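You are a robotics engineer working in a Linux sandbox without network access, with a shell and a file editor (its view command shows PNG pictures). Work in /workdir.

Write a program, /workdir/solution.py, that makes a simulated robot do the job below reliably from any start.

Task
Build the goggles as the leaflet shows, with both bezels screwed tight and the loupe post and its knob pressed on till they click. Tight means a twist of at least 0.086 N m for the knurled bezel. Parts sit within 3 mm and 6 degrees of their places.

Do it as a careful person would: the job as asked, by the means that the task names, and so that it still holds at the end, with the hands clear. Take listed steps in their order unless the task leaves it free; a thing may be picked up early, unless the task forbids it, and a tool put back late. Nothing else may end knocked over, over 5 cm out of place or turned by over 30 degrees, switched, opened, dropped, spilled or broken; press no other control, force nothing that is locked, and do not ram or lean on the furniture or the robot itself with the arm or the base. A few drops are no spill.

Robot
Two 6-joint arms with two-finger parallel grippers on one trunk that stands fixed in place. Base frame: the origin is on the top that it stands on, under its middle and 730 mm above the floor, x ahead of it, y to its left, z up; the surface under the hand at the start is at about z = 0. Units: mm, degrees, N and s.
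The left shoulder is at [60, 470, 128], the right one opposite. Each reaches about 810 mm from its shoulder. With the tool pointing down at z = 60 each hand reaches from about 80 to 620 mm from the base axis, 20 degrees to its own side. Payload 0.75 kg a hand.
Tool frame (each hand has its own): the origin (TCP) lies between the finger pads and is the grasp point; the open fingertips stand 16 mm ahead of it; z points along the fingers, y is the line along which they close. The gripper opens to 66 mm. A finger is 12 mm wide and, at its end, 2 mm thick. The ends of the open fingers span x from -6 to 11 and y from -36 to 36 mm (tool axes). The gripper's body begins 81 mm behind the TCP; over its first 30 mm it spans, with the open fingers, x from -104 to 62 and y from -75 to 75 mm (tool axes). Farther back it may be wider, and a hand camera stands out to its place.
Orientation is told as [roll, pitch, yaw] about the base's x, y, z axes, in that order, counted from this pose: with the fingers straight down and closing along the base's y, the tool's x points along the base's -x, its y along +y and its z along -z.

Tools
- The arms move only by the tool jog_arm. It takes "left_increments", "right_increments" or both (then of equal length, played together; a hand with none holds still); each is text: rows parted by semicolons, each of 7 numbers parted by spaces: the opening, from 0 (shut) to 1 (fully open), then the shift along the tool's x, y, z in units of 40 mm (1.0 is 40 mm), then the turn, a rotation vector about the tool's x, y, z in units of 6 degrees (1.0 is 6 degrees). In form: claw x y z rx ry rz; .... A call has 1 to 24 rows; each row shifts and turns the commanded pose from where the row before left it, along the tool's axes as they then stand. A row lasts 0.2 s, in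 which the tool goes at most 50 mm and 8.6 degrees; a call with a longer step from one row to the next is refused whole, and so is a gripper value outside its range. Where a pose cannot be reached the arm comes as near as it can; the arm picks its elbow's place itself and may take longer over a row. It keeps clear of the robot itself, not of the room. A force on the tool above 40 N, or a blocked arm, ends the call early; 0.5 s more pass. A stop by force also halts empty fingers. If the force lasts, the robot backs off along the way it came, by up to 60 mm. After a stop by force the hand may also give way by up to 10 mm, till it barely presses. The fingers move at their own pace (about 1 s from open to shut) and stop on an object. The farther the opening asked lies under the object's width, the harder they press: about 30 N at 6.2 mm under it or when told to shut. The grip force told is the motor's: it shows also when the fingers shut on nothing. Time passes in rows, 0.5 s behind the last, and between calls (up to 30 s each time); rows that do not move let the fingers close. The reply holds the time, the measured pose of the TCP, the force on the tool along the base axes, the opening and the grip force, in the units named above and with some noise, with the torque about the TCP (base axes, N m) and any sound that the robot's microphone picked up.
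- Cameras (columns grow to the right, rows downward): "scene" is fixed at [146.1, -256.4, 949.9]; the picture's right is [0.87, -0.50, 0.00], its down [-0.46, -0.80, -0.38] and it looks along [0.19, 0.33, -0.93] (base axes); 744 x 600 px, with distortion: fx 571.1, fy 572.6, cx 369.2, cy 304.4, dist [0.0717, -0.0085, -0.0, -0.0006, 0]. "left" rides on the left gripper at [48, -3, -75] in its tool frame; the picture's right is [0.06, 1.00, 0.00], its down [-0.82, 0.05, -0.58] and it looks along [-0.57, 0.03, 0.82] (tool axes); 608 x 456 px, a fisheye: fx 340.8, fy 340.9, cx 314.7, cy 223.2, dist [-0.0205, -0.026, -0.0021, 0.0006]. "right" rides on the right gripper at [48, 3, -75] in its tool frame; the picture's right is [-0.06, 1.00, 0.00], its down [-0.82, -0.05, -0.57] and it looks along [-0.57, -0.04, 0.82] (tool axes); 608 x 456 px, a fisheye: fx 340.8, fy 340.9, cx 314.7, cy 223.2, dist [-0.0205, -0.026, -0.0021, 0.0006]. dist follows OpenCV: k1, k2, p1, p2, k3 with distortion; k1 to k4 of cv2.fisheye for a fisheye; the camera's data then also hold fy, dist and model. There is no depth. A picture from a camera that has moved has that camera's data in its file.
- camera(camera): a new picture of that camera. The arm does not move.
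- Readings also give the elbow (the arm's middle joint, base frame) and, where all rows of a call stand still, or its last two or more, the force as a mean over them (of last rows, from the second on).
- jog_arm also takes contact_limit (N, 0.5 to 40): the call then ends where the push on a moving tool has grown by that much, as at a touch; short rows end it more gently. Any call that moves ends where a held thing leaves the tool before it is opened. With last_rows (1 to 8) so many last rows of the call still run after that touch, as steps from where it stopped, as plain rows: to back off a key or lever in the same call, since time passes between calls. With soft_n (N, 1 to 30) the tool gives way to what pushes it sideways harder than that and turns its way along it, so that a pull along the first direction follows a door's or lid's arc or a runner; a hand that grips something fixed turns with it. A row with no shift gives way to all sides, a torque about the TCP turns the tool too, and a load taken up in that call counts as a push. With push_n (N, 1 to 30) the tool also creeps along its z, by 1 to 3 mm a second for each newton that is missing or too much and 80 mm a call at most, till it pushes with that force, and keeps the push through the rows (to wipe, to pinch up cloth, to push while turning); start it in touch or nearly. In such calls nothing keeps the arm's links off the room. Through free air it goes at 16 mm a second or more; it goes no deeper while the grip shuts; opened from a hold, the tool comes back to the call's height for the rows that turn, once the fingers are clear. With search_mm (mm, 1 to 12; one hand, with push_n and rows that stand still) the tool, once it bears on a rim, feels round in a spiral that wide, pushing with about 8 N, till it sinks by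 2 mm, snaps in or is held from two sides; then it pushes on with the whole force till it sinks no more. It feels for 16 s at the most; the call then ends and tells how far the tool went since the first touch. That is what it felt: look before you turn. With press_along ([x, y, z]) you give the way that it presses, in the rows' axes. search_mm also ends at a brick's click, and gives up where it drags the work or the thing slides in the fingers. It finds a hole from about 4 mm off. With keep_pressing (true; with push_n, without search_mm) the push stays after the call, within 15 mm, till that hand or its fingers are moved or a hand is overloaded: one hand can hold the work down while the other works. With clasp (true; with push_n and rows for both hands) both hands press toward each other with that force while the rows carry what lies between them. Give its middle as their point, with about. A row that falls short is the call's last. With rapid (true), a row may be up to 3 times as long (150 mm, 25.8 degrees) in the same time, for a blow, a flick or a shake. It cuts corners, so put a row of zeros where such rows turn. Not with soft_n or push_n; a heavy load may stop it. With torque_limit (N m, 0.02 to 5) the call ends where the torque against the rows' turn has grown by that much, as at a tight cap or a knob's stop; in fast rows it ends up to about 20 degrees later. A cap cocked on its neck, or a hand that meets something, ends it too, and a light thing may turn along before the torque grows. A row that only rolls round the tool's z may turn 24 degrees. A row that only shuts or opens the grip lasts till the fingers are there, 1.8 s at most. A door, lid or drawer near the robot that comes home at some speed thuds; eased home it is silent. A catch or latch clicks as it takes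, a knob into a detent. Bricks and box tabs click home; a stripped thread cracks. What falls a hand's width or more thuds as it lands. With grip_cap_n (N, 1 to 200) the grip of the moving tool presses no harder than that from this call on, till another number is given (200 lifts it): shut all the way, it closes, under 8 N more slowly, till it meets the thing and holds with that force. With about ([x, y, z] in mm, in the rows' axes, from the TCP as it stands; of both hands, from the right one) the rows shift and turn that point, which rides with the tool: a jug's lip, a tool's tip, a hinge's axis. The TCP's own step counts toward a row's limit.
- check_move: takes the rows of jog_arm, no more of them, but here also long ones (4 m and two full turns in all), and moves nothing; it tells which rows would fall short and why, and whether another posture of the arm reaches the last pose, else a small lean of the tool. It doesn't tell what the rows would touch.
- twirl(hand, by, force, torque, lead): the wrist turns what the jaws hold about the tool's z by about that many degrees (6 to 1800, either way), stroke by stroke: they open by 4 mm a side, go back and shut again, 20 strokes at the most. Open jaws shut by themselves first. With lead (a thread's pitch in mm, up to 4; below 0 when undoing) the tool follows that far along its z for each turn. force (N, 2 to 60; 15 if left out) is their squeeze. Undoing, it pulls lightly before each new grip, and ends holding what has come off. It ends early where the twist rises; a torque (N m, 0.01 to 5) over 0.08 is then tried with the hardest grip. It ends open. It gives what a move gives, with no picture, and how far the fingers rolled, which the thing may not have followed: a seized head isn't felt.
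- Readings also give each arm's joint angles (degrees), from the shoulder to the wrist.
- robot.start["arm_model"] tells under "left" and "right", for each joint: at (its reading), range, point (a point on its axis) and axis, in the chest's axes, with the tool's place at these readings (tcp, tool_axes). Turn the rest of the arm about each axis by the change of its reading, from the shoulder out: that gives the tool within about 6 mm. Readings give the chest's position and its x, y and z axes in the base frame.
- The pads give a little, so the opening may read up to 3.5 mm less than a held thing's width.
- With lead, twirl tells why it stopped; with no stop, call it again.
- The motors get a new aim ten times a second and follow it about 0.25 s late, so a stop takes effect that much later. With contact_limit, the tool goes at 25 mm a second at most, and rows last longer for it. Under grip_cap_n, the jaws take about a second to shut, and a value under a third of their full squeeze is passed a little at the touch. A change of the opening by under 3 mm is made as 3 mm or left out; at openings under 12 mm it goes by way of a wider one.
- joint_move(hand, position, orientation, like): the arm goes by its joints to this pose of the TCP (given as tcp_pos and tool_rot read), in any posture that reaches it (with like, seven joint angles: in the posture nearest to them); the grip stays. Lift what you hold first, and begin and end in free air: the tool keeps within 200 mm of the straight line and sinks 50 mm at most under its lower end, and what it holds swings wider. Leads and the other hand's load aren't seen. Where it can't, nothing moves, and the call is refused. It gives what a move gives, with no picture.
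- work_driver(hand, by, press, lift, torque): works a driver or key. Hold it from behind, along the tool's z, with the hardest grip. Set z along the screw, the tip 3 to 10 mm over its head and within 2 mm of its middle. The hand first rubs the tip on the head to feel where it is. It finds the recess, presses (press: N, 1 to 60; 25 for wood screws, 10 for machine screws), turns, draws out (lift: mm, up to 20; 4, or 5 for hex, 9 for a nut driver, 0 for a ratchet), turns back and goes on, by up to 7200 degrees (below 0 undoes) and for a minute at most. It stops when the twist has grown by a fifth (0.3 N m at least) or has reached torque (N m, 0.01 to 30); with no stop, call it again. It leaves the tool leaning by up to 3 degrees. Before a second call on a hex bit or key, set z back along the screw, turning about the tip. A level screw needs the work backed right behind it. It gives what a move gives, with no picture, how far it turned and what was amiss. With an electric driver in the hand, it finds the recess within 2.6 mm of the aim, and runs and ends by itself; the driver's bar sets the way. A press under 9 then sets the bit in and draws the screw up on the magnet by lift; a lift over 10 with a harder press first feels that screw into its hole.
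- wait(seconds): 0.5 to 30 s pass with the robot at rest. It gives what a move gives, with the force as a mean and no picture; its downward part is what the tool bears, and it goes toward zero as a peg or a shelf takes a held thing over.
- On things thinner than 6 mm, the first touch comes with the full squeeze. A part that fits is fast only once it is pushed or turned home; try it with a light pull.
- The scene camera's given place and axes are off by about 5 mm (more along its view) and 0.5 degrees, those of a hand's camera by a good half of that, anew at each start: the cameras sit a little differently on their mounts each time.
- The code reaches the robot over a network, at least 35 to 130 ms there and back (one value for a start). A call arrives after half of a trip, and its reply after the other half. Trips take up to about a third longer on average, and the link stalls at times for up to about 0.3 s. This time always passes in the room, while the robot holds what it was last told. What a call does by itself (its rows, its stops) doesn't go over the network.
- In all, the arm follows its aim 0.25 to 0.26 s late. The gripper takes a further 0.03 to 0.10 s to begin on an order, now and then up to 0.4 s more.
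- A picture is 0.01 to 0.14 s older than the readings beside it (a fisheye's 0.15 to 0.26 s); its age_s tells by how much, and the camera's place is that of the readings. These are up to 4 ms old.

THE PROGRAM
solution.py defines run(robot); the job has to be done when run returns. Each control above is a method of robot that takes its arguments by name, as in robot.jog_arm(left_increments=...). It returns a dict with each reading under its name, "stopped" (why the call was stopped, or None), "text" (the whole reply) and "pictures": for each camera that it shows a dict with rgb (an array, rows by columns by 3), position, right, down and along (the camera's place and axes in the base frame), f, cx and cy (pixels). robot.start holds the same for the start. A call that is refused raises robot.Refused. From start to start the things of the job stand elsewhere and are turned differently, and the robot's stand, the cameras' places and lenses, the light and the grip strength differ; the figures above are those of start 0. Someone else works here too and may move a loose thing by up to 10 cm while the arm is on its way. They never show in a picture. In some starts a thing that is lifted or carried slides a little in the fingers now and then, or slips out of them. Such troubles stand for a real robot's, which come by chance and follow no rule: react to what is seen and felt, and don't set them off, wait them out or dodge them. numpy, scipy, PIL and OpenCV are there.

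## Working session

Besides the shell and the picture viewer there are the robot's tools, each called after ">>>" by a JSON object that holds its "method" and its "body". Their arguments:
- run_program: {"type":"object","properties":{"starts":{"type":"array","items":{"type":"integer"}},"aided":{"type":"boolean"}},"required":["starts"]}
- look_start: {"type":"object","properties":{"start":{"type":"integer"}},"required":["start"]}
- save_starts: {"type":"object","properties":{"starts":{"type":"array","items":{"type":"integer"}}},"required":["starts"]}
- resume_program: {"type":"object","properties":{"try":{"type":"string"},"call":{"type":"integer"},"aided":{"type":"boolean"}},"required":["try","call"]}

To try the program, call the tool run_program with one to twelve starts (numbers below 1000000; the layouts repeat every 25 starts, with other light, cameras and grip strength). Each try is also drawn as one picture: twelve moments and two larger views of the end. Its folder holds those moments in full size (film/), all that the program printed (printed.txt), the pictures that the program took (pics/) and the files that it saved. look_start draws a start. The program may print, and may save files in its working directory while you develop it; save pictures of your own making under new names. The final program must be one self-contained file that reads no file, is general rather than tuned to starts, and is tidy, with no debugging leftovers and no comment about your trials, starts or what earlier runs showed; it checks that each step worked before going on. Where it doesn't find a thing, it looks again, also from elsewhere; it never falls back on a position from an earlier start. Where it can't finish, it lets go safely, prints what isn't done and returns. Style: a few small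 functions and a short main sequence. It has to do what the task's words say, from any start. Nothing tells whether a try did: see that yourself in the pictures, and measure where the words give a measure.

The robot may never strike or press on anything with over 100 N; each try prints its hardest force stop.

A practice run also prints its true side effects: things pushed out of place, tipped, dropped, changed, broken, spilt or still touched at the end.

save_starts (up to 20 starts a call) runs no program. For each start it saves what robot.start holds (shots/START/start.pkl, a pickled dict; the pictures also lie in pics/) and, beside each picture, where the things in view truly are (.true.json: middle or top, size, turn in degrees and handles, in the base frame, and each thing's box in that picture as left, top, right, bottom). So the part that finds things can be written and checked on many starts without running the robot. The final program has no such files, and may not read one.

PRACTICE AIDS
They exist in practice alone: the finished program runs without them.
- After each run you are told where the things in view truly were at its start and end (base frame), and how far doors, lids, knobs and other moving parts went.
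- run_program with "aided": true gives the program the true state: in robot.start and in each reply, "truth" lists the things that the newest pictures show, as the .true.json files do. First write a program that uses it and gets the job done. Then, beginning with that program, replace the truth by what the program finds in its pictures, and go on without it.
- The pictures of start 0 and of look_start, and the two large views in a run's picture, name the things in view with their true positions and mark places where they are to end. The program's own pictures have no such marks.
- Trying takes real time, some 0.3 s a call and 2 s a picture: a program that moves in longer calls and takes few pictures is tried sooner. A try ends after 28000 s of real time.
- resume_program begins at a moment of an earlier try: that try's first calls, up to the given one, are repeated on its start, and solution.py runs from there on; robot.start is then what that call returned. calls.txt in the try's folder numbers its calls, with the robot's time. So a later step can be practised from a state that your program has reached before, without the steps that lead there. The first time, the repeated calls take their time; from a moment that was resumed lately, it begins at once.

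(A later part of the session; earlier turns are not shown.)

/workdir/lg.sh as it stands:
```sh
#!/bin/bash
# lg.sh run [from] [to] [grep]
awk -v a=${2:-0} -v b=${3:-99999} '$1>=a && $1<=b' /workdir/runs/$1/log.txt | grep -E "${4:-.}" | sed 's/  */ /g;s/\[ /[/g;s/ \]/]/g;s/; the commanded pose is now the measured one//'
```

```bash
cd /workdir; cp lib.py good1.py; for r in 033_start6 033_start8; do ./lg.sh $r | cut -c1-150| grep -vE 'see |inhand|settle [0-9] |plan|stroke|DONE'; done
```

```text
50 survey frame [329 11 9] green l [354 -166 19] orange [420 220 19] cog fre [420 -111 19] cross f [355 265 19] left be [246 259 9] right b [475 -192 
50 [-0.94 -0.32 -0.54 3.66 -0.88 1.19] [-0.89 0.51 -0.46 3.57 -1.22 -1.53]
50 == 0 green lens t=144
92 INSPECT green lens 0.81 [0.3 -0.21 0.86 0.] [0.19 -0.24 -0.21 -0.86 -0.03]
92 == 1 orange lens t=220
133 INSPECT orange lens 0.85 [0.23 0.1 1.21 0.] [0.02 0.23 0.1 -0.73 0.96]
133 == 2 cog fret t=276
174 settle 11 [0.13 0.35 -0.02] ang [0.12 -0.41 -0.28] F -1.2
183 INSPECT cog fret 0.75 [0.06 -0.96 0.79 0.34] [-0.05 0.03 -0.96 -0.74 0.28]
183 == 3 cross fret t=347
219 INSPECT cross fret 0.82 [0.1 -0.44 0.84 -0.17] [-0.04 -0.09 -0.44 -0.12 -0.93]
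219 == 4 left bezel t=403
248 lower True 7 [0.51 -0.44 -2.83] ang [0.06 -0.8 -0.] F 1.0
249 push 3 went [0.2 0.28 -3.48] F 3.0
258 INSPECT left bezel 0.7 [0.26 3.93 0.78 0.] [-0.09 0.25 3.93 0.55 0.56]
269 push 7 went [1.83 2. -7.8] F 10.1
275 roll 200 went -199.84 Mz 0.03 0.0 w 58.2 F 4.2
279 roll 200 went -199.26 Mz -0.01 0.02 w 57.6 F 1.0
283 roll 200 went -199.41 Mz -0.05 -0.01 w 57.6 F -0.2
287 ! left stopped in row 15 (left hand): the torque grew by the amount asked None []
287 roll 200 went -141.59 Mz -0.04 -0.33 w 57.9 F 0.4
291 roll 3 went -0.49 Mz 0.01 0.31 w 57.6 F -0.1
302 INSPECT left bezel 0.72 [0.13 0.06 0.96 0.] [0.09 0.09 0.06 -0.85 -0.44]
302 == 5 right bezel t=714
333 lower True 8 [-0.25 0.13 -4.47] ang [-0.16 -0.41 -0.04] F -1.2
334 push 3 went [-0.07 -0. -2.19] F 1.8
344 INSPECT right bezel 0.67 [0.12 3.47 0.61 0.] [0.04 0.12 3.47 -0.51 -0.33]
356 push 7 went [0.73 -1.28 -6.97] F 6.4
363 roll 200 went 199.41 Mz -0.01 0.03 w 58.6 F 1.1
367 roll 200 went 199.42 Mz 0.0 0.0 w 57.9 F 2.3
372 roll 200 went 199.42 Mz -0.01 0.01 w 57.6 F 1.9
377 ! right stopped in row 15 (right hand): the torque grew by the amount asked None []
377 roll 200 went 142.14 Mz 0.02 -0.16 w 58.9 F -0.1
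381 roll 3 went 0.11 Mz 0.0 0.43 w 57.9 F 1.0
393 INSPECT right bezel 0.69 [0.1 0.44 0.94 0.] [0.02 0.1 0.44 0.34 -0.88]
393 == 6 loupe post t=1029
436 lower True 18 [0.04 0.61 -4.14] ang [-0.11 -0.82 0.2] F 1.5
437 push 3 went [0.33 0.43 -6.39] F 5.8
438 push 6 went [0.01 0.09 0.01] F 7.2
439 push 9 went [0.75 1.06 -0.37] F 10.7
440 push 12 went [0.44 0.67 -0.48] F 13.7
441 ! right None snap []
441 push 15 went [0.33 -0.41 -0.99] F 16.0
442 push 15 went [-0. 0.1 -0.] F 14.9
452 INSPECT loupe post 0.66 [0.31 -0.03 0.51 0.] [0.13 0.28 -0.03 0.14 -0.49]
452 == 7 large loupe t=1147
459 LOST large loupe 0.04
459 TROUBLE lib.Trouble: the large loupe is not where it was
465 LOCATE large loupe
516 found [422.7 36.95 8.89] 0.06 10
551 lower True 15 [0.41 0.42 -2.27] ang [0.23 -0.07 0.02] F 1.0
552 push 3 went [-0.05 0.19 -17.32] F 0.4
553 push 3 went [-0.02 -0.53 -14.38] F 6.5
563 INSPECT large loupe 0.7 [0.39 1.81 2.36 -0.54] [-0.05 0.39 1.81 -0.48 -2.31]
563 == 8 small loupe t=1347
588 lower True 4 [0.14 0.62 -2.37] ang [0.03 0.28 0.24] F 0.4
589 push 3 went [0.56 -0.41 -18.36] F 0.2
599 INSPECT small loupe 0.72 [0.26 2.34 2.69 -0.65] [-0.1 -0.24 2.34 -0.24 -2.68]
599 == 9 knob t=1413
626 lower True 4 [-0.09 0.64 -2.87] ang [0.04 0.28 0.06] F -3.0
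627 push 3 went [0.47 -0.36 -5.05] F 2.8
637 INSPECT knob 0.67 [0.28 1.76 1.96 0.] [0.07 0.27 1.76 1.7 0.99]
648 push 7 went [3.3 -2.69 -8.53] F 6.9
669 settle 18 [0.67 0.01 0.17] ang [-0.14 -0.62 -0.02] F 1.1
671 push 6 went [0.02 0.2 -1.15] F 7.2
672 push 9 went [-0.08 -0.09 -0.05] F 10.2
673 push 12 went [0.02 0.1 0.05] F 13.7
674 push 15 went [0.11 0.1 0.03] F 15.7
675 ! right None snap []
675 push 18 went [0.23 -0.01 -0.65] F 19.3
676 push 18 went [0.01 -0. 0.02] F 19.6
690 INSPECT knob 0.62 [0.23 1.14 2.36 0.] [-0.14 0.19 1.14 0.17 -2.36]
690 == 7 large loupe t=1628
700 INSPECT large loupe 0.7 [0.03 2.49 2.55 -0.91] [0.02 0.02 2.49 -1.45 -2.09]
700 == 8 small loupe t=1646
710 INSPECT small loupe 0.69 [0.26 2.33 1.33 -0.56] [-0.02 -0.26 2.33 0.24 -1.3]
712 END t=1664
50 survey frame [321 12 9] green l [347 -164 19] orange [411 221 19] cog fre [412 -109 19] cross f [346 266 19] left be [263 248 9] right b [224 -104 
50 [0.1 0.13 -0.44 -0.48 1.63 0.44] [-0.21 -0.16 -0.16 0.88 1.54 -3.7]
50 == 0 green lens t=148
91 INSPECT green lens 0.84 [0.19 -0.6 0.87 0.] [-0.04 -0.19 -0.6 0.12 0.86]
91 == 1 orange lens t=232
129 INSPECT orange lens 0.85 [0.19 0.45 0.51 0.] [0.11 0.16 0.45 0.3 -0.41]
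129 == 2 cog fret t=291
165 settle 11 [-0.31 0.33 1.05] ang [-0.02 -0.19 -0.01] F 0.1
174 INSPECT cog fret 0.75 [0.45 -0.88 0.87 0.53] [-0.45 0.08 -0.88 -0.83 0.26]
174 == 3 cross fret t=363
215 INSPECT cross fret 0.74 [0.23 -0.49 1.43 -0.58] [-0.23 0.05 -0.49 -0.83 -1.35]
215 == 4 left bezel t=425
243 lower True 5 [0.64 -0.47 -2.39] ang [-0.01 -0.32 -0.29] F 0.5
244 push 3 went [-0.2 0.18 -4.21] F 3.6
253 INSPECT left bezel 0.71 [0.24 3.77 0.86 0.] [-0.03 0.24 3.77 0.33 0.8]
266 ! right None None ["right hand out of reach, approached as far as the arm can: row 1 (row 1: the arm can't take that pose from this posture; short
266 push 7 went [0.6 -0.97 -0.55] F 1.7
267 push 7 went [0.23 3.66 -7.23] F 7.2
273 roll 200 went -199.49 Mz 0.0 -0.02 w 58.5 F 0.9
278 roll 200 went -200.01 Mz 0.04 0.0 w 57.8 F -0.1
283 roll 200 went -199.6 Mz 0.02 -0.02 w 58.3 F 0.5
285 ! left stopped in row 15 (left hand): the torque grew by the amount asked None []
285 roll 200 went -142.37 Mz 0.02 -0.16 w 58.3 F 0.0
289 roll 3 went -0.11 Mz 0.02 0.39 w 57.5 F 0.1
300 INSPECT left bezel 0.73 [0.48 0.39 0.4 0.] [-0.48 -0. 0.39 -0.27 -0.29]
300 == 5 right bezel t=758
333 lower True 10 [-0.02 -0.53 -2.78] ang [0.21 -0.45 -0.15] F -0.1
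334 push 3 went [-0.08 0.72 -3.86] F 3.1
344 INSPECT right bezel 0.67 [0.2 2.91 1.04 0.] [-0.05 0.19 2.91 -0.08 -1.04]
354 push 7 went [5.95 -5.23 -8.81] F 6.7
359 roll 200 went 199.08 Mz -0.02 0.01 w 58.4 F 0.3
363 roll 200 went 199.32 Mz -0.02 0.0 w 57.6 F -0.1
367 roll 200 went 199.09 Mz 0.0 0.04 w 57.8 F -0.3
371 ! right stopped in row 15 (right hand): the torque grew by the amount asked None []
371 roll 200 went 140.54 Mz -0.01 -0.2 w 58.9 F 3.6
375 roll 3 went 1.31 Mz 0.02 0.26 w 58.1 F -0.2
387 INSPECT right bezel 0.66 [0.31 0.59 0.95 0.] [-0.14 0.28 0.59 0.81 -0.48]
387 == 6 loupe post t=1080
413 lower True 4 [-0.47 0.26 -2.04] ang [-0.15 -0.08 0.02] F 2.5
414 push 3 went [0.23 0.13 -9.12] F 6.3
415 push 6 went [0. 0. -0.1] F 8.2
416 push 9 went [0.51 1. -0.23] F 10.3
417 push 12 went [0.62 0.7 -0.64] F 11.4
418 ! right None snap []
418 push 15 went [0.3 -0.39 -0.61] F 16.6
419 push 15 went [0. 0.1 0.] F 17.1
429 INSPECT loupe post 0.64 [0.59 0.46 0.44 0.] [-0.02 0.59 0.46 0.4 -0.18]
429 == 7 large loupe t=1188
468 lower True 6 [-0.08 -0.25 -3.04] ang [-0.15 0.23 0.09] F 0.9
469 push 3 went [0.17 -0.1 -17.42] F 1.9
470 push 3 went [0.54 -0.99 -13.46] F 7.3
480 INSPECT large loupe 0.77 [0.19 2.03 3.26 -0.02] [-0.07 0.17 2.03 0.35 -3.24]
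480 == 8 small loupe t=1287
516 lower True 7 [-0.09 -0.27 -3.78] ang [0.36 -0.02 0.04] F 1.4
517 push 3 went [0.18 -0.19 -17.6] F 2.6
527 INSPECT small loupe 0.59 [0.26 2.09 1.98 0.33] [-0.15 -0.21 2.09 1.27 -1.52]
527 == 9 knob t=1372
564 lower True 14 [-0.29 0.39 -3.76] ang [0.11 -0.11 0.08] F 0.0
565 push 3 went [1.71 0.33 -5.06] F 5.6
575 INSPECT knob 0.5 [0.61 2.78 3.33 0.] [-0.21 0.57 2.78 3.23 0.83]
587 push 7 went [3.75 -3.58 -7.54] F 6.5
594 push 6 went [0.22 0.31 -2.92] F 4.9
595 push 9 went [0.21 0.2 -0.12] F 9.2
596 push 12 went [0.21 0.4 -0.12] F 12.2
597 ! right None snap []
597 push 15 went [0.62 0.21 -0.74] F 17.2
598 push 15 went [0.1 0. -0.] F 16.9
612 INSPECT knob 0.56 [0.77 0.24 3.35 0.] [-0.08 0.77 0.24 3.32 -0.46]
612 == 7 large loupe t=1569
622 INSPECT large loupe 0.72 [0.18 1.76 1.61 -0.49] [-0.06 0.17 1.76 1.43 -0.73]
622 == 8 small loupe t=1588
632 INSPECT small loupe 0.61 [0.3 2.07 1.05 0.56] [-0.22 -0.2 2.07 -0.66 -0.82]
634 END t=1605
```

View /workdir/runs/033_start6/film.png

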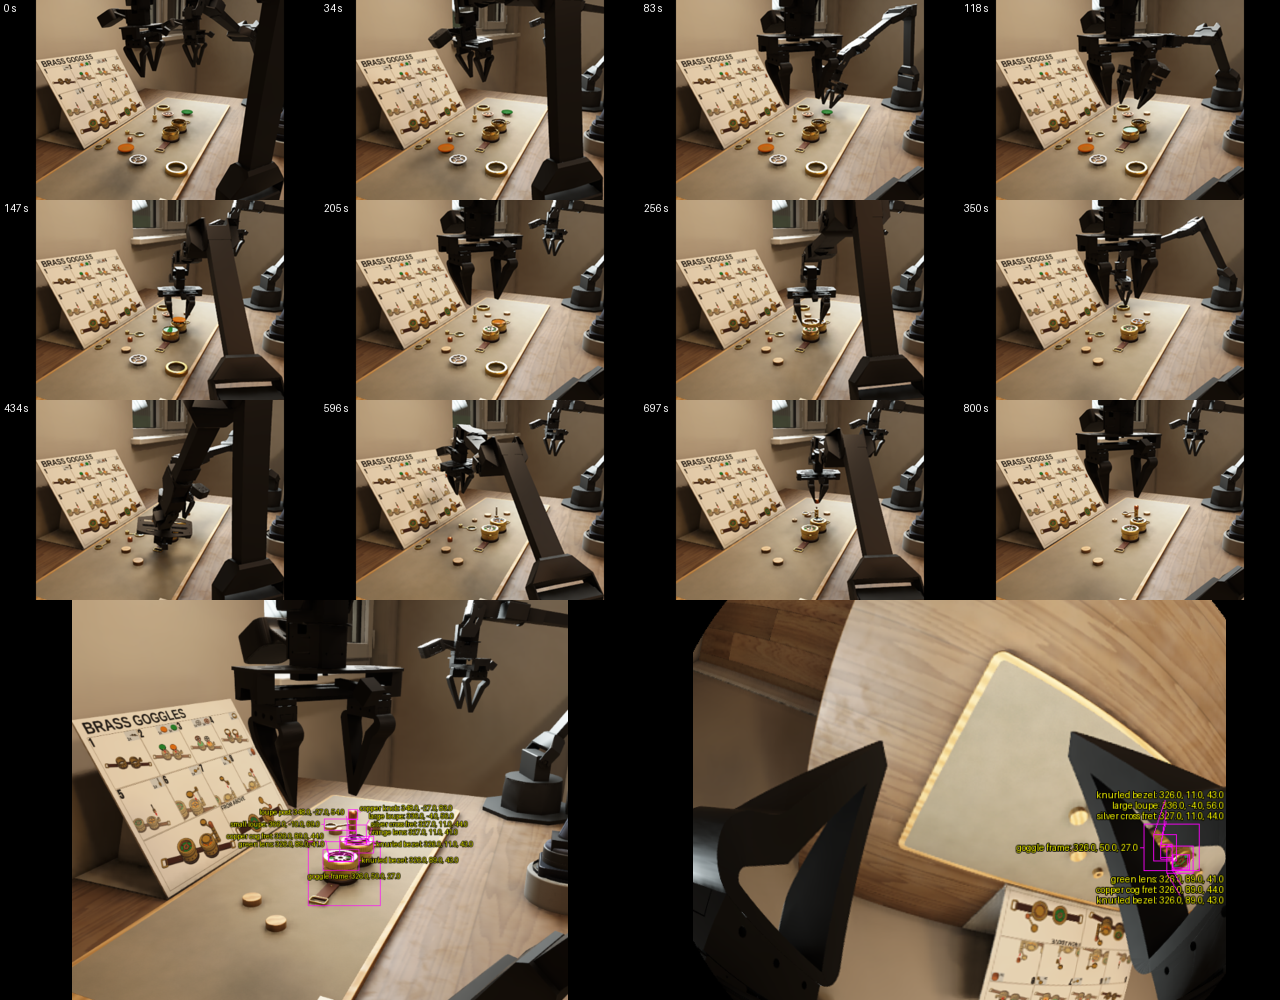

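```bash
cd /workdir; ls; wc -l src/* lib.py; cat solution.py; cat build.sh; cat devrun.py
```

```text
__pycache__
acts.py
boot.py
build.sh
cand.pkl
cand.py
collect.py
cs.py
dev.py
devrun.py
errfit.py
exp1.py
fing.py
fing2.py
fitkit.py
fitkit2.py
fitkit3.py
geo.py
good1.py
harness.py
ih.py
insp.py
kin.py
last.sh
leaf.py
lg.sh
lib.py
mont.py
mv.py
p.out
pics
plan_old.py
plot.py
poses0.pkl
poses1.pkl
poses2.pkl
prof.py
refit.py
refit2.py
runs
shots
show_true.py
solution.py
src
start0
state
t.py
t2.py
t3.py
t4.py
t5.py
t6.py
vis0.py
vis1.py
    58 src/10_geometry.py
   119 src/20_shapes.py
   192 src/30_vision.py
   121 src/40_world.py
   183 src/50_arm.py
    55 src/60_parts.py
   196 src/65_bench.py
    61 src/70_plan.py
   134 src/75_handle.py
   144 src/80_finish.py
    53 src/90_main.py
  1336 lib.py
  2652 total
import sys
sys.path.insert(0,'/workdir')
import devrun
def run(robot): devrun.run(robot)
#!/bin/bash
cd /workdir; python - <<'P'
import glob
open('lib.py','w').write('\n\n\n'.join(open(f).read().strip('\n') for f in sorted(glob.glob('src/*.py')))+'\n')
P
"""dev: runs lib.run with logging, crops and saved states"""
from dev import *
import re,traceback,copy
LOG=open('log.txt','a');SH=[];REC=[];G={}
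def say(*a): print(G['r'].n,*[np.round(x,2) if isinstance(x,(float,np.floating)) else x for x in a],file=LOG,flush=True)
def show(v,items,text,half=45,at=(0,0,0)):
    C=v.camera();it=[(i[0],inv(C)@i[1],*i[2:]) for i in items];c=place(it[0][1],np.array(at,float))
    cv2.imwrite('c%04d_%s.jpg'%(v.n,text.split()[0]),np.hstack([label(overlay(v,it,c,half,320),'%d %s'%(v.n,text)),overlay(v,[],c,half,320)]))
def patch(owner,name):
    old=getattr(owner,name)
    def deco(f): setattr(owner,name,lambda *a,**k:f(old,*a,**k))
    return deco
@patch(lib,'track')
def _(old,*a,**k):
    G['track']=o=old(*a,**k);G['args']=a;return o
@patch(Arm,'look')
def _(old,a):
    v=old(a);v.n=G['r'].n;return v
@patch(Arm,'take')
def _(old,a,reply):
    old(a,reply);a.reply={k:v for k,v in reply.items() if k.startswith(a.hand+'_')}
    if reply.get('stopped') or reply.get('heard') or 'reach' in reply.get('text',''): say('  !',a.hand,reply.get('stopped'),reply.get('heard'),[l for l in reply['text'].split('\n') if 'reach' in l])
def rec(kind,part,v,T,s): REC.append(dict(kind=kind,name=part.name,n=v.n,hand=v.arm.hand,mount=v.arm.mount,camera=v.camera(),width=v.width,seen=inv(v.camera())@T,score=s,sits={p.name:p.sits for p in G['b'].parts},held=G.get('held')))
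@patch(Bench,'see')
def _(old,b,v,part,cover=None,afresh=True):
    was=part.mark.pose
    try: T=old(b,v,part,cover,afresh)
    finally:
        F,s=G['track'];show(v,[(part.shape,F,cover)],'see %s %.2f'%(part.name,s),90 if part is b.frame else 45,(0,39,25) if part is b.frame else np.multiply(part.grip,.6))
        if not part.mark: say(' LOST',part.name,s)
    say(' see',part.name,s,'moved',gap(was,T),'own',gap(T,F)[:5]);rec('see',part,v,T,s);return T
@patch(lib,'in_hand')
def _(old,v,part,held):
    try: H=old(v,part,held)
    finally: s=G['track'][1]
    g=pose(part.grip);say(' inhand',s,'w',v.width,gap(held@g,H@g),'at',place(H,part.grip));T=v.arm.tool(v.joints)@H
    show(v,[(part.shape,T)],'held %s %.2f'%(part.name,s),45,np.multiply(part.grip,.6));rec('held',part,v,T,s);G['held']=(part.name,v.n,inv(v.camera())@T);return H
@patch(Arm,'settle')
def _(old,a,goal,P,*tol):
    n=G['r'].n
    try: old(a,goal,P,*tol)
    finally: say('  settle',G['r'].n-n,place(a.now(),P)-place(goal,P),'ang',gap(goal,a.now())[3:],'F',a.load)
@patch(Arm,'lower')
def _(old,a,goal,P):
    n=G['r'].n;o=old(a,goal,P);say('  lower',o,G['r'].n-n,place(a.now(),P)-place(goal,P),'ang',gap(goal,a.now())[3:],'F',a.load);return o
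@patch(Arm,'push')
def _(old,a,force,*r,**k):
    z=a.now()[:3,3];old(a,force,*r,**k);say('  push',force,'went',a.now()[:3,3]-z,'F',a.load)
@patch(lib,'plan')
def _(old,b,part,goal):
    t=time.time();w=old(b,part,goal)
    say(' plan',part.name,w and (w[0].hand,'tilt %.0f'%(180-lean(w[1])),'yaws %.0f %.0f'%(wrap(heading(part.mark.pose@w[1])+180),wrap(heading(goal@w[2]@w[1])+180))),'%.0fs'%(time.time()-t));return w
@patch(lib,'inspect')
def _(old,b,part,arm=None):
    old(b,part,arm);T,s=G['track'];say(' INSPECT',part.name,s,np.array(part.miss()),gap(part.seat@pose(part.grip),part.sits@pose(part.grip))[:5])
    for v,_ in G['args'][0]:
        S=T@inv(pose(part.grip));show(v,[(part.shape,S)],'sits %s %.2f'%(part.name,s),45,np.multiply(part.grip,.6));rec('sits',part,v,S,s)
@patch(lib,'pinch')
def _(old,b,*a):
    say(' PINCH',*a);return old(b,*a)
@patch(lib,'stroke')
def _(old,a):
    o=old(a);say('  stroke',o);return o
@patch(Arm,'roll')
def _(old,a,angle,*r,**k):
    j,t=a.joints[5],a.twist;old(a,angle,*r,**k)
    if a.opening==0: say('  roll',angle,'went',a.joints[5]-j,'Mz',t,a.twist,'w',a.width,'F',a.load)
@patch(Bench,'locate')
def _(old,b,part):
    say(' LOCATE',part.name);old(b,part);say('  found',part.mark.pose[:3,3],lean(part.mark.pose),len(part.mark.sightings))
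@patch(Bench,'survey')
def _(old,b):
    old(b);say('survey',*['%s %s'%(p.name[:7],p.mark and np.rint(p.mark.pose[:3,3]).astype(int)) for p in (b.frame,*b.parts)]);say(*[a.errors[6:12] for a in b.arms])
@patch(lib,'clear_hands')
def _(old,b):
    say('TROUBLE',traceback.format_exc().strip().split('\n')[-1]);old(b)
def start_no(): return int(re.search(r'start(\d+)',os.getcwd()).group(1))
@patch(lib,'persist')
def _(old,b,part,*a):
    G['b']=b;k=b.parts.index(part)
    if k<G.get('first',0) and not G.get('again') or k>G.get('last',99): return True
    G['again']=True;r=G['r']
    for arm in b.arms: arm.robot=None
    pickle.dump((b,r.n),open('state%d%s.pkl'%(k,'' if part.sits is None else 'b'),'wb'))
    for arm in b.arms: arm.robot=r
    say('==',k,part.name,'t=%.0f'%(time.time()-G['t0']));o=old(b,part,*a);say('DONE' if o else 'FAILED',part.name);return o
def run(robot,resume=None,first=0,last=99):
    G.update(t0=time.time(),first=first,last=last)
    if resume:
        b,n=pickle.load(open('/workdir/runs/%s/state%d.pkl'%(resume,first),'rb'));G['r']=r=Rec(robot,n)
        fresh=leaflet()
        for p,q in zip(b.parts,fresh): p.shape,p.tints,p.seat,p.entry,p.grip,p.width=q.shape,q.tints,q.seat,q.entry,q.grip,q.width
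        b.frame.shape=b.built()
        for a in b.arms: a.robot=r
        b.survey=lambda:delattr(b,'survey');lib.Bench=lambda robot:b
    else: G['r']=r=Rec(robot)
    n0=r.n
    try: lib.run(r)
    finally:
        lib.Bench=Bench;say('END t=%.0f'%(time.time()-G['t0']));pickle.dump((REC,{n0+i+1:x[2]['pictures'][x[1]['camera']] for i,x in enumerate(r.log) if x[0]=='camera'}),open('rec.pkl','wb'))
        pickle.dump([(k,kw,{a:b for a,b in x.items() if a!='pictures'}) for k,kw,x in r.log],open('moves.pkl','wb'))
```

```bash
cd /workdir; cat src/10_geometry.py src/20_shapes.py src/30_vision.py
```

```text
"""Builds the leaflet's goggles with two arms, guided by the cameras on their hands.

Lengths are in mm, angles in degrees, forces in N. A pose is a 4 x 4 matrix; a small
change of pose is six numbers: a shift and a rotation vector.
"""
from dataclasses import dataclass
from itertools import product

import cv2
import numpy as np
from numpy.linalg import inv, norm
from scipy.spatial.transform import Rotation


class Trouble(Exception):
    """A step did not work out."""


# ---------------------------------------------------------------- poses

def pose(position=(0, 0, 0), rotation=np.eye(3)):
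    matrix = np.eye(4)
    matrix[:3, :3], matrix[:3, 3] = rotation, position
    return matrix


def shift(x=0, y=0, z=0, rx=0, ry=0, rz=0):
    return pose((x, y, z), cv2.Rodrigues(np.radians([rx, ry, rz], dtype=float))[0])


def up(frame, height):
    return shift(z=height) @ frame


def gap(start, end):
    """The shift and turn, in the axes of start, that lead to end."""
    step = inv(start) @ end
    return np.r_[step[:3, 3], np.degrees(cv2.Rodrigues(step[:3, :3])[0].ravel())]


def place(frame, points):
    return np.asarray(points) @ frame[:3, :3].T + frame[:3, 3]


def unit(vectors):
    return vectors / (norm(vectors, axis=-1, keepdims=True) + 1e-12)


def heading(frame):
    return np.degrees(np.arctan2(frame[1, 0], frame[0, 0]))


def lean(frame):
    return np.degrees(np.arccos(np.clip(frame[2, 2], -1, 1)))


def wrap(angle, period=360):
    return (angle + period / 2) % period - period / 2
# ---------------------------------------------------------------- the parts' shapes

class Shape:
    """Turned bodies (x, y, profile of radii and heights) and straight edges (end, end).

    A profile runs up the outside, over the top and down the inside. The first body
    stands on the origin; a search looks for it alone and then turns the rest about it.
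    The shape repeats after a turn by period; 0 stands for a round one.
    """

    def __init__(self, bodies=(), lines=(), period=0):
        self.bodies, self.lines, self.period = list(bodies), list(lines), period
        points, tangents, cones = [], [], []
        for x, y, profile in self.bodies:
            profile = np.array(profile, float)
            cones += [(x, y, *a, *b) for a, b in zip(profile, profile[1:])]
            runs = unit(np.diff(profile, axis=0))
            sharp = np.r_[True, (runs[1:] * runs[:-1]).sum(1) < 0.8, True]
            for radius, z in profile[sharp & (profile[:, 0] > 0.1)]:
                angle = np.linspace(0, 2 * np.pi, int(16 + 2.5 * radius), endpoint=False)
                cos, sin = np.cos(angle), np.sin(angle)
                points.append(np.c_[x + radius * cos, y + radius * sin, z + 0 * cos])
                tangents.append(np.c_[-sin, cos, 0 * cos])
        for a, b in np.array(self.lines, float):
            count = int(norm(b - a) / 2) + 1
            points.append(np.linspace(a, b, 2 * count + 1)[1::2])
            tangents.append(np.tile(unit(b - a), (count, 1)))
        self.points, self.tangents = np.vstack(points), np.vstack(tangents)
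        self.cones = np.array(cones).reshape(-1, 6)
        self.top = max([z for *_, z in cones], default=0)
        self.width = np.ptp(self.points[:, :2], axis=0).max()
        self.walls = np.array([
            (x, y, r0 + u * (r1 - r0), z0 + u * (z1 - z0), (r0 - r1) / (z1 - z0))
            for x, y, r0, z0, r1, z1 in cones if z1 > z0
            for u in np.linspace(0, 1, 2 * int(1 + np.hypot(z1 - z0, r1 - r0) / 1.6) + 1)[1::2]
        ]).reshape(-1, 5)

    def at(self, frame):
        """This shape, shifted and turned about the vertical."""
        x0, y0, z0 = frame[:3, 3]
        return Shape([(*place(frame, np.array([x, y, 0]))[:2], np.add(profile, (0, z0)))
                      for x, y, profile in self.bodies],
                     [place(frame, np.array(line)) for line in self.lines], self.period)

    def __add__(self, other):
        return Shape(self.bodies + other.bodies, self.lines + other.lines, self.period)

    def core(self):
        return Shape(self.bodies[:1])

    def contours(self, eye):
        """Points and tangents where the sight from eye grazes a curved wall."""
        x, y, radius, z, slope = np.tile(self.walls, (2, 1)).T
        cos = (radius - slope * (eye[2] - z)) / (np.hypot(eye[0] - x, eye[1] - y) + 1e-9)
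        side = np.repeat([1, -1], len(self.walls))
        angle = np.arctan2(eye[1] - y, eye[0] - x) + side * np.arccos(np.clip(cos, -1, 1))
        normals = np.c_[np.cos(angle), np.sin(angle), slope]
        points = np.c_[x + radius * np.cos(angle), y + radius * np.sin(angle), z]
        return points[abs(cos) < 1], unit(np.cross(normals, eye - points))[abs(cos) < 1]

    def hides(self, points, eye):
        """Which points lie behind one of the bodies."""
        x, y, r0, z0, r1, z1 = self.cones.T[:, :, None]
        sight = unit(eye - points)
        climb = np.where(abs(sight[:, 2]) < 1e-4, 1e-4, sight[:, 2])
        t0, dt = (z0 - points[:, 2]) / climb, (z1 - z0) / climb
        px, py = points[:, 0] - x + t0 * sight[:, 0], points[:, 1] - y + t0 * sight[:, 1]
        dx, dy, dr = dt * sight[:, 0], dt * sight[:, 1], r1 - r0
        a, b = dx * dx + dy * dy - dr * dr + 1e-9, px * dx + py * dy - r0 * dr
        square = b * b - a * (px * px + py * py - r0 * r0)
        u = (np.sqrt(abs(square)) * np.array([1, -1])[:, None, None] - b) / a
        return ((square > 0) & (u >= 0) & (u <= 1) & (t0 + u * dt > 0.3)).any((0, 1))

    def edges(self, eye):
        """Points and tangents of all edges that show from eye."""
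        points, tangents = self.contours(eye)
        points, tangents = np.vstack([self.points, points]), np.vstack([self.tangents, tangents])
        free = ~self.hides(points, eye)
        return points[free], tangents[free]


def bar(start, end, width, z):
    """The two upper edges of a flat bar."""
    side = unit(np.array([start[1] - end[1], end[0] - start[0], 0])) * width / 2
    return [(np.r_[start, z] + s, np.r_[end, z] + s) for s in (side, -side)]


def spokes(count, first, inner, outer, width, z):
    angles = np.radians(first + np.arange(count) * 360 / count)
    return [line for way in np.c_[np.cos(angles), np.sin(angles)]
            for line in bar(inner * way, outer * way, width, z)]


def fret(boss, count, first):
    rim = [(22.9, 0.5), (23.7, 3), (19.3, 3), (20, 0.5)]
    return Shape([(0, 0, rim), (0, 0, boss)], spokes(count, first, 11, 19, 1.7, 3), 360 / count)


def loupe(radius):
    ring = [(radius + 0.1, 0), (radius - 0.15, 4.2), (radius - 2, 4.3), (radius - 1.6, 3.55)]
    hub = [(6.9, 0), (6.8, 12), (3.15, 12), (3.2, 0)]
    return Shape([(0, 0, ring), (LOUPE_ARM, 0, hub)], bar((radius + 1, 0), (LOUPE_ARM - 7, 0), 3.8, 2.5), 360)


def dome(radius, z, height):
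    return [(radius * np.cos(angle), z + height * np.sin(angle)) for angle in np.linspace(0, np.pi / 2, 25)]


CUP_SPAN, LUG, LOUPE_ARM = 78, (22, -38.1), 44
CUP = [(29.1, 1), (28, 26.3), (25.75, 26.7), (24.9, 36.2), (24.4, 30.3), (20.8, 30.3), (20.7, 3)]
FRAME = Shape([(0, 0, CUP), (0, CUP_SPAN, CUP), (*LUG, [(6.9, 14), (6.75, 26.1), (3.55, 26), (3.5, 14)])],
              bar((0, -32), (0, -78), 20.7, 2) + bar((0, 110), (0, 156), 20.7, 2), 360)
LENS = Shape([(0, 0, [(23.3, 0.5), (23.8, 4), (0, 4)])])
COG_FRET = fret([(4.3, 3), (4.3, 0.5)], 5, -90)
CROSS_FRET = fret([(7.15, 0.5), (7.15, 3), (5.65, 3), (5.65, 0.5)], 4, 0)
BEZEL = Shape([(0, 0, [(29.8, 1.4), (29.6, 10), (27.6, 12), (21.15, 12), (22, 10)])])
POST = Shape([(0, 0, [(6.9, 12), (6.9, 27.2), (3, 27.2), (3, 60.8), (1.8, 62), (0, 62)])])
KNOB = Shape([(0, 0, [(7.4, 0)] + dome(8, 10, 6.8))])
LARGE_LOUPE, SMALL_LOUPE = loupe(17), loupe(12)
# ---------------------------------------------------------------- fitting shapes to pictures

SIGHT = 400


def finger_lines(width):
    """Each finger's far edge, tip and outer edge, in the tool's frame."""
    corners = np.array([(-17.8, 4.37, -29.8), (-1.67, 0, 16.1), (8.93, 0, 16.1), (8.23, 1.72, 16.1), (14.24, 14.78, -13.9)])
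    return [(corners[[i, i + 1]] + (0, width / 2, 0)) * (1, side, 1) for side in (1, -1) for i in (0, 1, 3)]


class View:
    """A hand camera's picture with the arm's readings at that moment."""

    def __init__(self, picture, arm, joints, width):
        self.arm, self.joints, self.width = arm, joints, width
        self.focal = np.array([picture["f"], picture["fy"]])
        self.middle = np.array([picture["cx"], picture["cy"]])
        self.distortion = np.r_[np.array(picture["dist"])[::-1], 1]
        self.rgb = cv2.GaussianBlur(picture["rgb"].astype(np.float32), (0, 0), 0.8)
        light = 2 * cv2.GaussianBlur(self.rgb.mean(2), (0, 0), 8)[..., None] + 50
        self.slopes = [cv2.Sobel(self.rgb, cv2.CV_32F, *order, ksize=1) / light for order in ((1, 0), (0, 1))]
        self.strengths = None

    def camera(self):
        return self.arm.camera(self.joints)

    def pixels(self, points):
        """Where points, given in the camera's frame, lie in the picture."""
        off_axis = np.hypot(points[..., 0], points[..., 1]) + 1e-9
        angle = np.minimum(np.arctan2(off_axis, points[..., 2]), 1.3)
        bent = angle * np.polyval(self.distortion, angle * angle) / off_axis
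        return points[..., :2] * bent[..., None] * self.focal + self.middle

    def frames(self, points):
        pixels = self.pixels(points)
        inside = ((pixels > 5) & (pixels < np.array(self.rgb.shape[1::-1]) - 6)).all(-1)
        return inside & (norm(pixels - self.middle, axis=-1) < 0.98 * self.focal[0])

    def shows(self, points):
        """Which points lie in the picture and clear of the fingers."""
        free = self.frames(points)
        lines = place(inv(self.arm.mount), np.array(finger_lines(self.width)))
        for finger in (lines[:3], lines[3:]):
            sides = unit(np.cross(finger[:, 0], finger[:, 1]))
            sides *= np.sign(sides @ finger.mean((0, 1)))[:, None]
            free &= (unit(points) @ sides.T).min(-1) < -0.006
        return free

    def normals(self, points, tangents):
        along = unit(self.pixels(points + 0.1 * tangents) - self.pixels(points))
        return np.c_[-along[:, 1], along[:, 0]]

    def nearest_edges(self, pixels, normals, reach):
        """How far along each normal the likeliest edge lies, and how clear it is."""
        half = max(3, int(2.5 * reach)) + 1
        steps = np.arange(-half, half + 0.1, 0.5)
        path = (pixels[:, None] + steps[:, None] * normals[:, None]).astype(np.float32)
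        gx, gy = (cv2.remap(slope, path, None, cv2.INTER_CUBIC) for slope in self.slopes)
        nx, ny = normals.T[:, :, None, None]
        across, along = norm(gx * nx + gy * ny, axis=-1), norm(gy * nx - gx * ny, axis=-1)
        before, here, after = across[:, :-2], across[:, 1:-1], across[:, 2:]
        peak = (here > before) & (here >= after) & (here > 1.5 * along[:, 1:-1])
        offsets = steps[1:-1] + 0.25 * peak * (before - after) / np.minimum(before - 2 * here + after, -1e-9)
        weights = peak * clarity(here) * np.exp(-0.5 * (offsets / reach) ** 2)
        best = np.arange(len(pixels)), weights.argmax(1)
        return offsets[best], weights[best]

    def edge_strength(self, pixels, normals):
        """How clear an edge with each normal lies within a pixel of these places."""
        if self.strengths is None:
            angles = np.arange(8) * np.pi / 8
            across = [norm(self.slopes[0] * np.cos(a) + self.slopes[1] * np.sin(a), axis=-1) for a in angles]
            self.strengths = np.array([
                cv2.dilate(np.uint8(255 * clarity(across[k]) * (across[k] > 2 * across[k - 4]) * ridge(across[k], a)),
                           np.ones((3, 3))) for k, a in enumerate(angles)])
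        kind = np.rint(np.arctan2(normals[:, 1], normals[:, 0]) * 8 / np.pi).astype(int) % 8
        column, row = np.moveaxis(np.clip(pixels + 0.5, 0, np.array(self.rgb.shape[1::-1]) - 1).astype(int), -1, 0)
        return self.strengths[kind, row, column] / 255

    def colours(self, points):
        """The logarithms of red and of blue over green at those points that show."""
        column, row = np.rint(self.pixels(points[self.shows(points)])).astype(int).T
        logs = np.log(self.rgb[row, column] + 10)
        return logs[:, [0, 2]] - logs[:, [1]]


def clarity(slope):
    return slope ** 2 / (slope ** 2 + 0.04 ** 2)


def ridge(image, angle):
    """Where image is no lower than its two neighbours in that direction."""
    step = np.rint([np.sin(angle), np.cos(angle)]).astype(int)
    return (image >= np.roll(image, step, (0, 1))) & (image >= np.roll(image, -step, (0, 1)))


def outline(view, shape, seen, cover):
    """The shape's edge points that show, in its own and the camera's frame, and their normals."""
    eye = inv(seen)[:3, 3]
    points, tangents = shape.edges(eye)
    spots = place(seen, points)
    keep = view.shows(spots) if shape.bodies else view.frames(spots)
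    if cover:
        keep &= ~cover.hides(points, eye)
    return points[keep], spots[keep], view.normals(spots[keep], tangents[keep] @ seen[:3, :3].T)


def match(view, shape, seen, reach, cover=None):
    """Compares the shape at the pose seen (camera's frame) with the picture's edges.

    Gives the information on the pose, the pull on it, and the weight of each edge point.
    """
    points, spots, normals = outline(view, shape, seen, cover)
    if len(points) < 10:
        return np.zeros((6, 6)), np.zeros(6), np.zeros(0)
    pixels = view.pixels(spots)
    offsets, weights = view.nearest_edges(pixels, normals, reach)
    slope = np.stack([((view.pixels(spots + 0.01 * axis) - pixels) * normals).sum(1) * 100
                      for axis in seen[:3, :3].T], 1)
    slope = np.c_[slope, np.radians(np.cross(points, slope))]
    weighted = slope.T * weights * 300 / (len(points) + 50)
    return weighted @ slope, weighted @ offsets, weights


def fit(sights, shape, guess, spread, cover=None, reaches=(3, 2, 1.5, 1, 1)):
    """The pose near guess that suits all sights (view, camera pose), and a score from 0 to 1."""
    found, prior = guess, np.diag(1 / np.square(spread, dtype=float))
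    for reach in reaches:
        matches = [match(view, shape, inv(camera) @ found, reach, cover) for view, camera in sights]
        information, pull = (sum(m[k] for m in matches) for k in (0, 1))
        found = found @ shift(*np.linalg.solve(information + prior, pull + prior @ gap(found, guess)))
    weights = np.concatenate([m[2] for m in matches])
    return found, weights.sum() / (len(weights) + 10)


def rate(view, shape, seen, moves, cover=None):
    """Rough scores of the shape at the pose seen, shifted by each move along its own axes."""
    _, spots, normals = outline(view, shape, seen, cover)
    scores, best = np.zeros(len(moves)), np.arange(len(moves))
    for count in (25, 120):
        every = len(spots) // count + 1
        pixels = view.pixels(np.float32(spots[::every] + (moves[best] @ seen[:3, :3].T)[:, None]))
        scores[best] = view.edge_strength(pixels, normals[::every]).sum(1) / (len(spots[::every]) + 10)
        best = np.argsort(-scores)[:100]
    return scores


def grid(half, step):
    """Points spaced by step that reach half, one number for each axis, to both sides."""
    return np.stack(np.meshgrid(*(np.arange(-(h // step), h // step + 1) * step for h in half)), -1).reshape(-1, 3)


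def track(sights, shape, guesses, half, spread, cover=None, starts=1):
    """The shape's pose within about half (x, y, z) of one of the guesses, and its score."""
    moves = grid(half, norm(guesses[0][:3, 3] - sights[0][1][:3, 3]) / 190)
    peaks = []
    for guess in guesses:
        scores = np.mean([rate(view, shape, inv(camera) @ guess, moves, cover) for view, camera in sights], 0)
        scores -= 0.02 * norm(moves, axis=1) / (max(half) + 1)
        for _ in range(starts):
            best = scores.argmax()
            peaks.append((scores[best], guess @ pose(moves[best])))
            scores[norm(moves - moves[best], axis=1) < 1.5] = 0
    peaks.sort(key=lambda peak: -peak[0])
    return max((fit(sights, shape, start, spread, cover) for _, start in peaks[:starts]), key=lambda result: result[1])


def turns(shape, guess):
    """All the ways that the shape may be turned at that place."""
    return [guess @ shift(rz=angle) for angle in np.arange(0, shape.period or 1, 4)]


def scan(view, shape, centre, half, count):
    """The likeliest places of the upright shape within half (x, y) of centre."""
    to_camera, peaks = inv(view.camera()), []
    for tile in centre + grid((half[0] + 20, half[1] + 20, 0), 44):
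        seen = to_camera @ pose(tile)
        if norm(seen[:3, 3]) < SIGHT and view.frames(seen[:3, 3]):
            moves = grid((23, 23, 0), norm(seen[:3, 3]) / 190)
            scores = rate(view, shape, seen, moves)
            peaks.append((scores.max(), tile + moves[scores.argmax()]))
    return [pose(spot) for spot in distinct([peak for peak in peaks if peak[0] > 0.25], count)]


def distinct(rated, count):
    """The best of these (score, place) that lie apart."""
    spots = []
    for _, spot in sorted(rated, key=lambda item: -item[0]):
        if len(spots) < count and all(norm(spot - other) > 10 for other in spots):
            spots.append(spot)
    return spots
```

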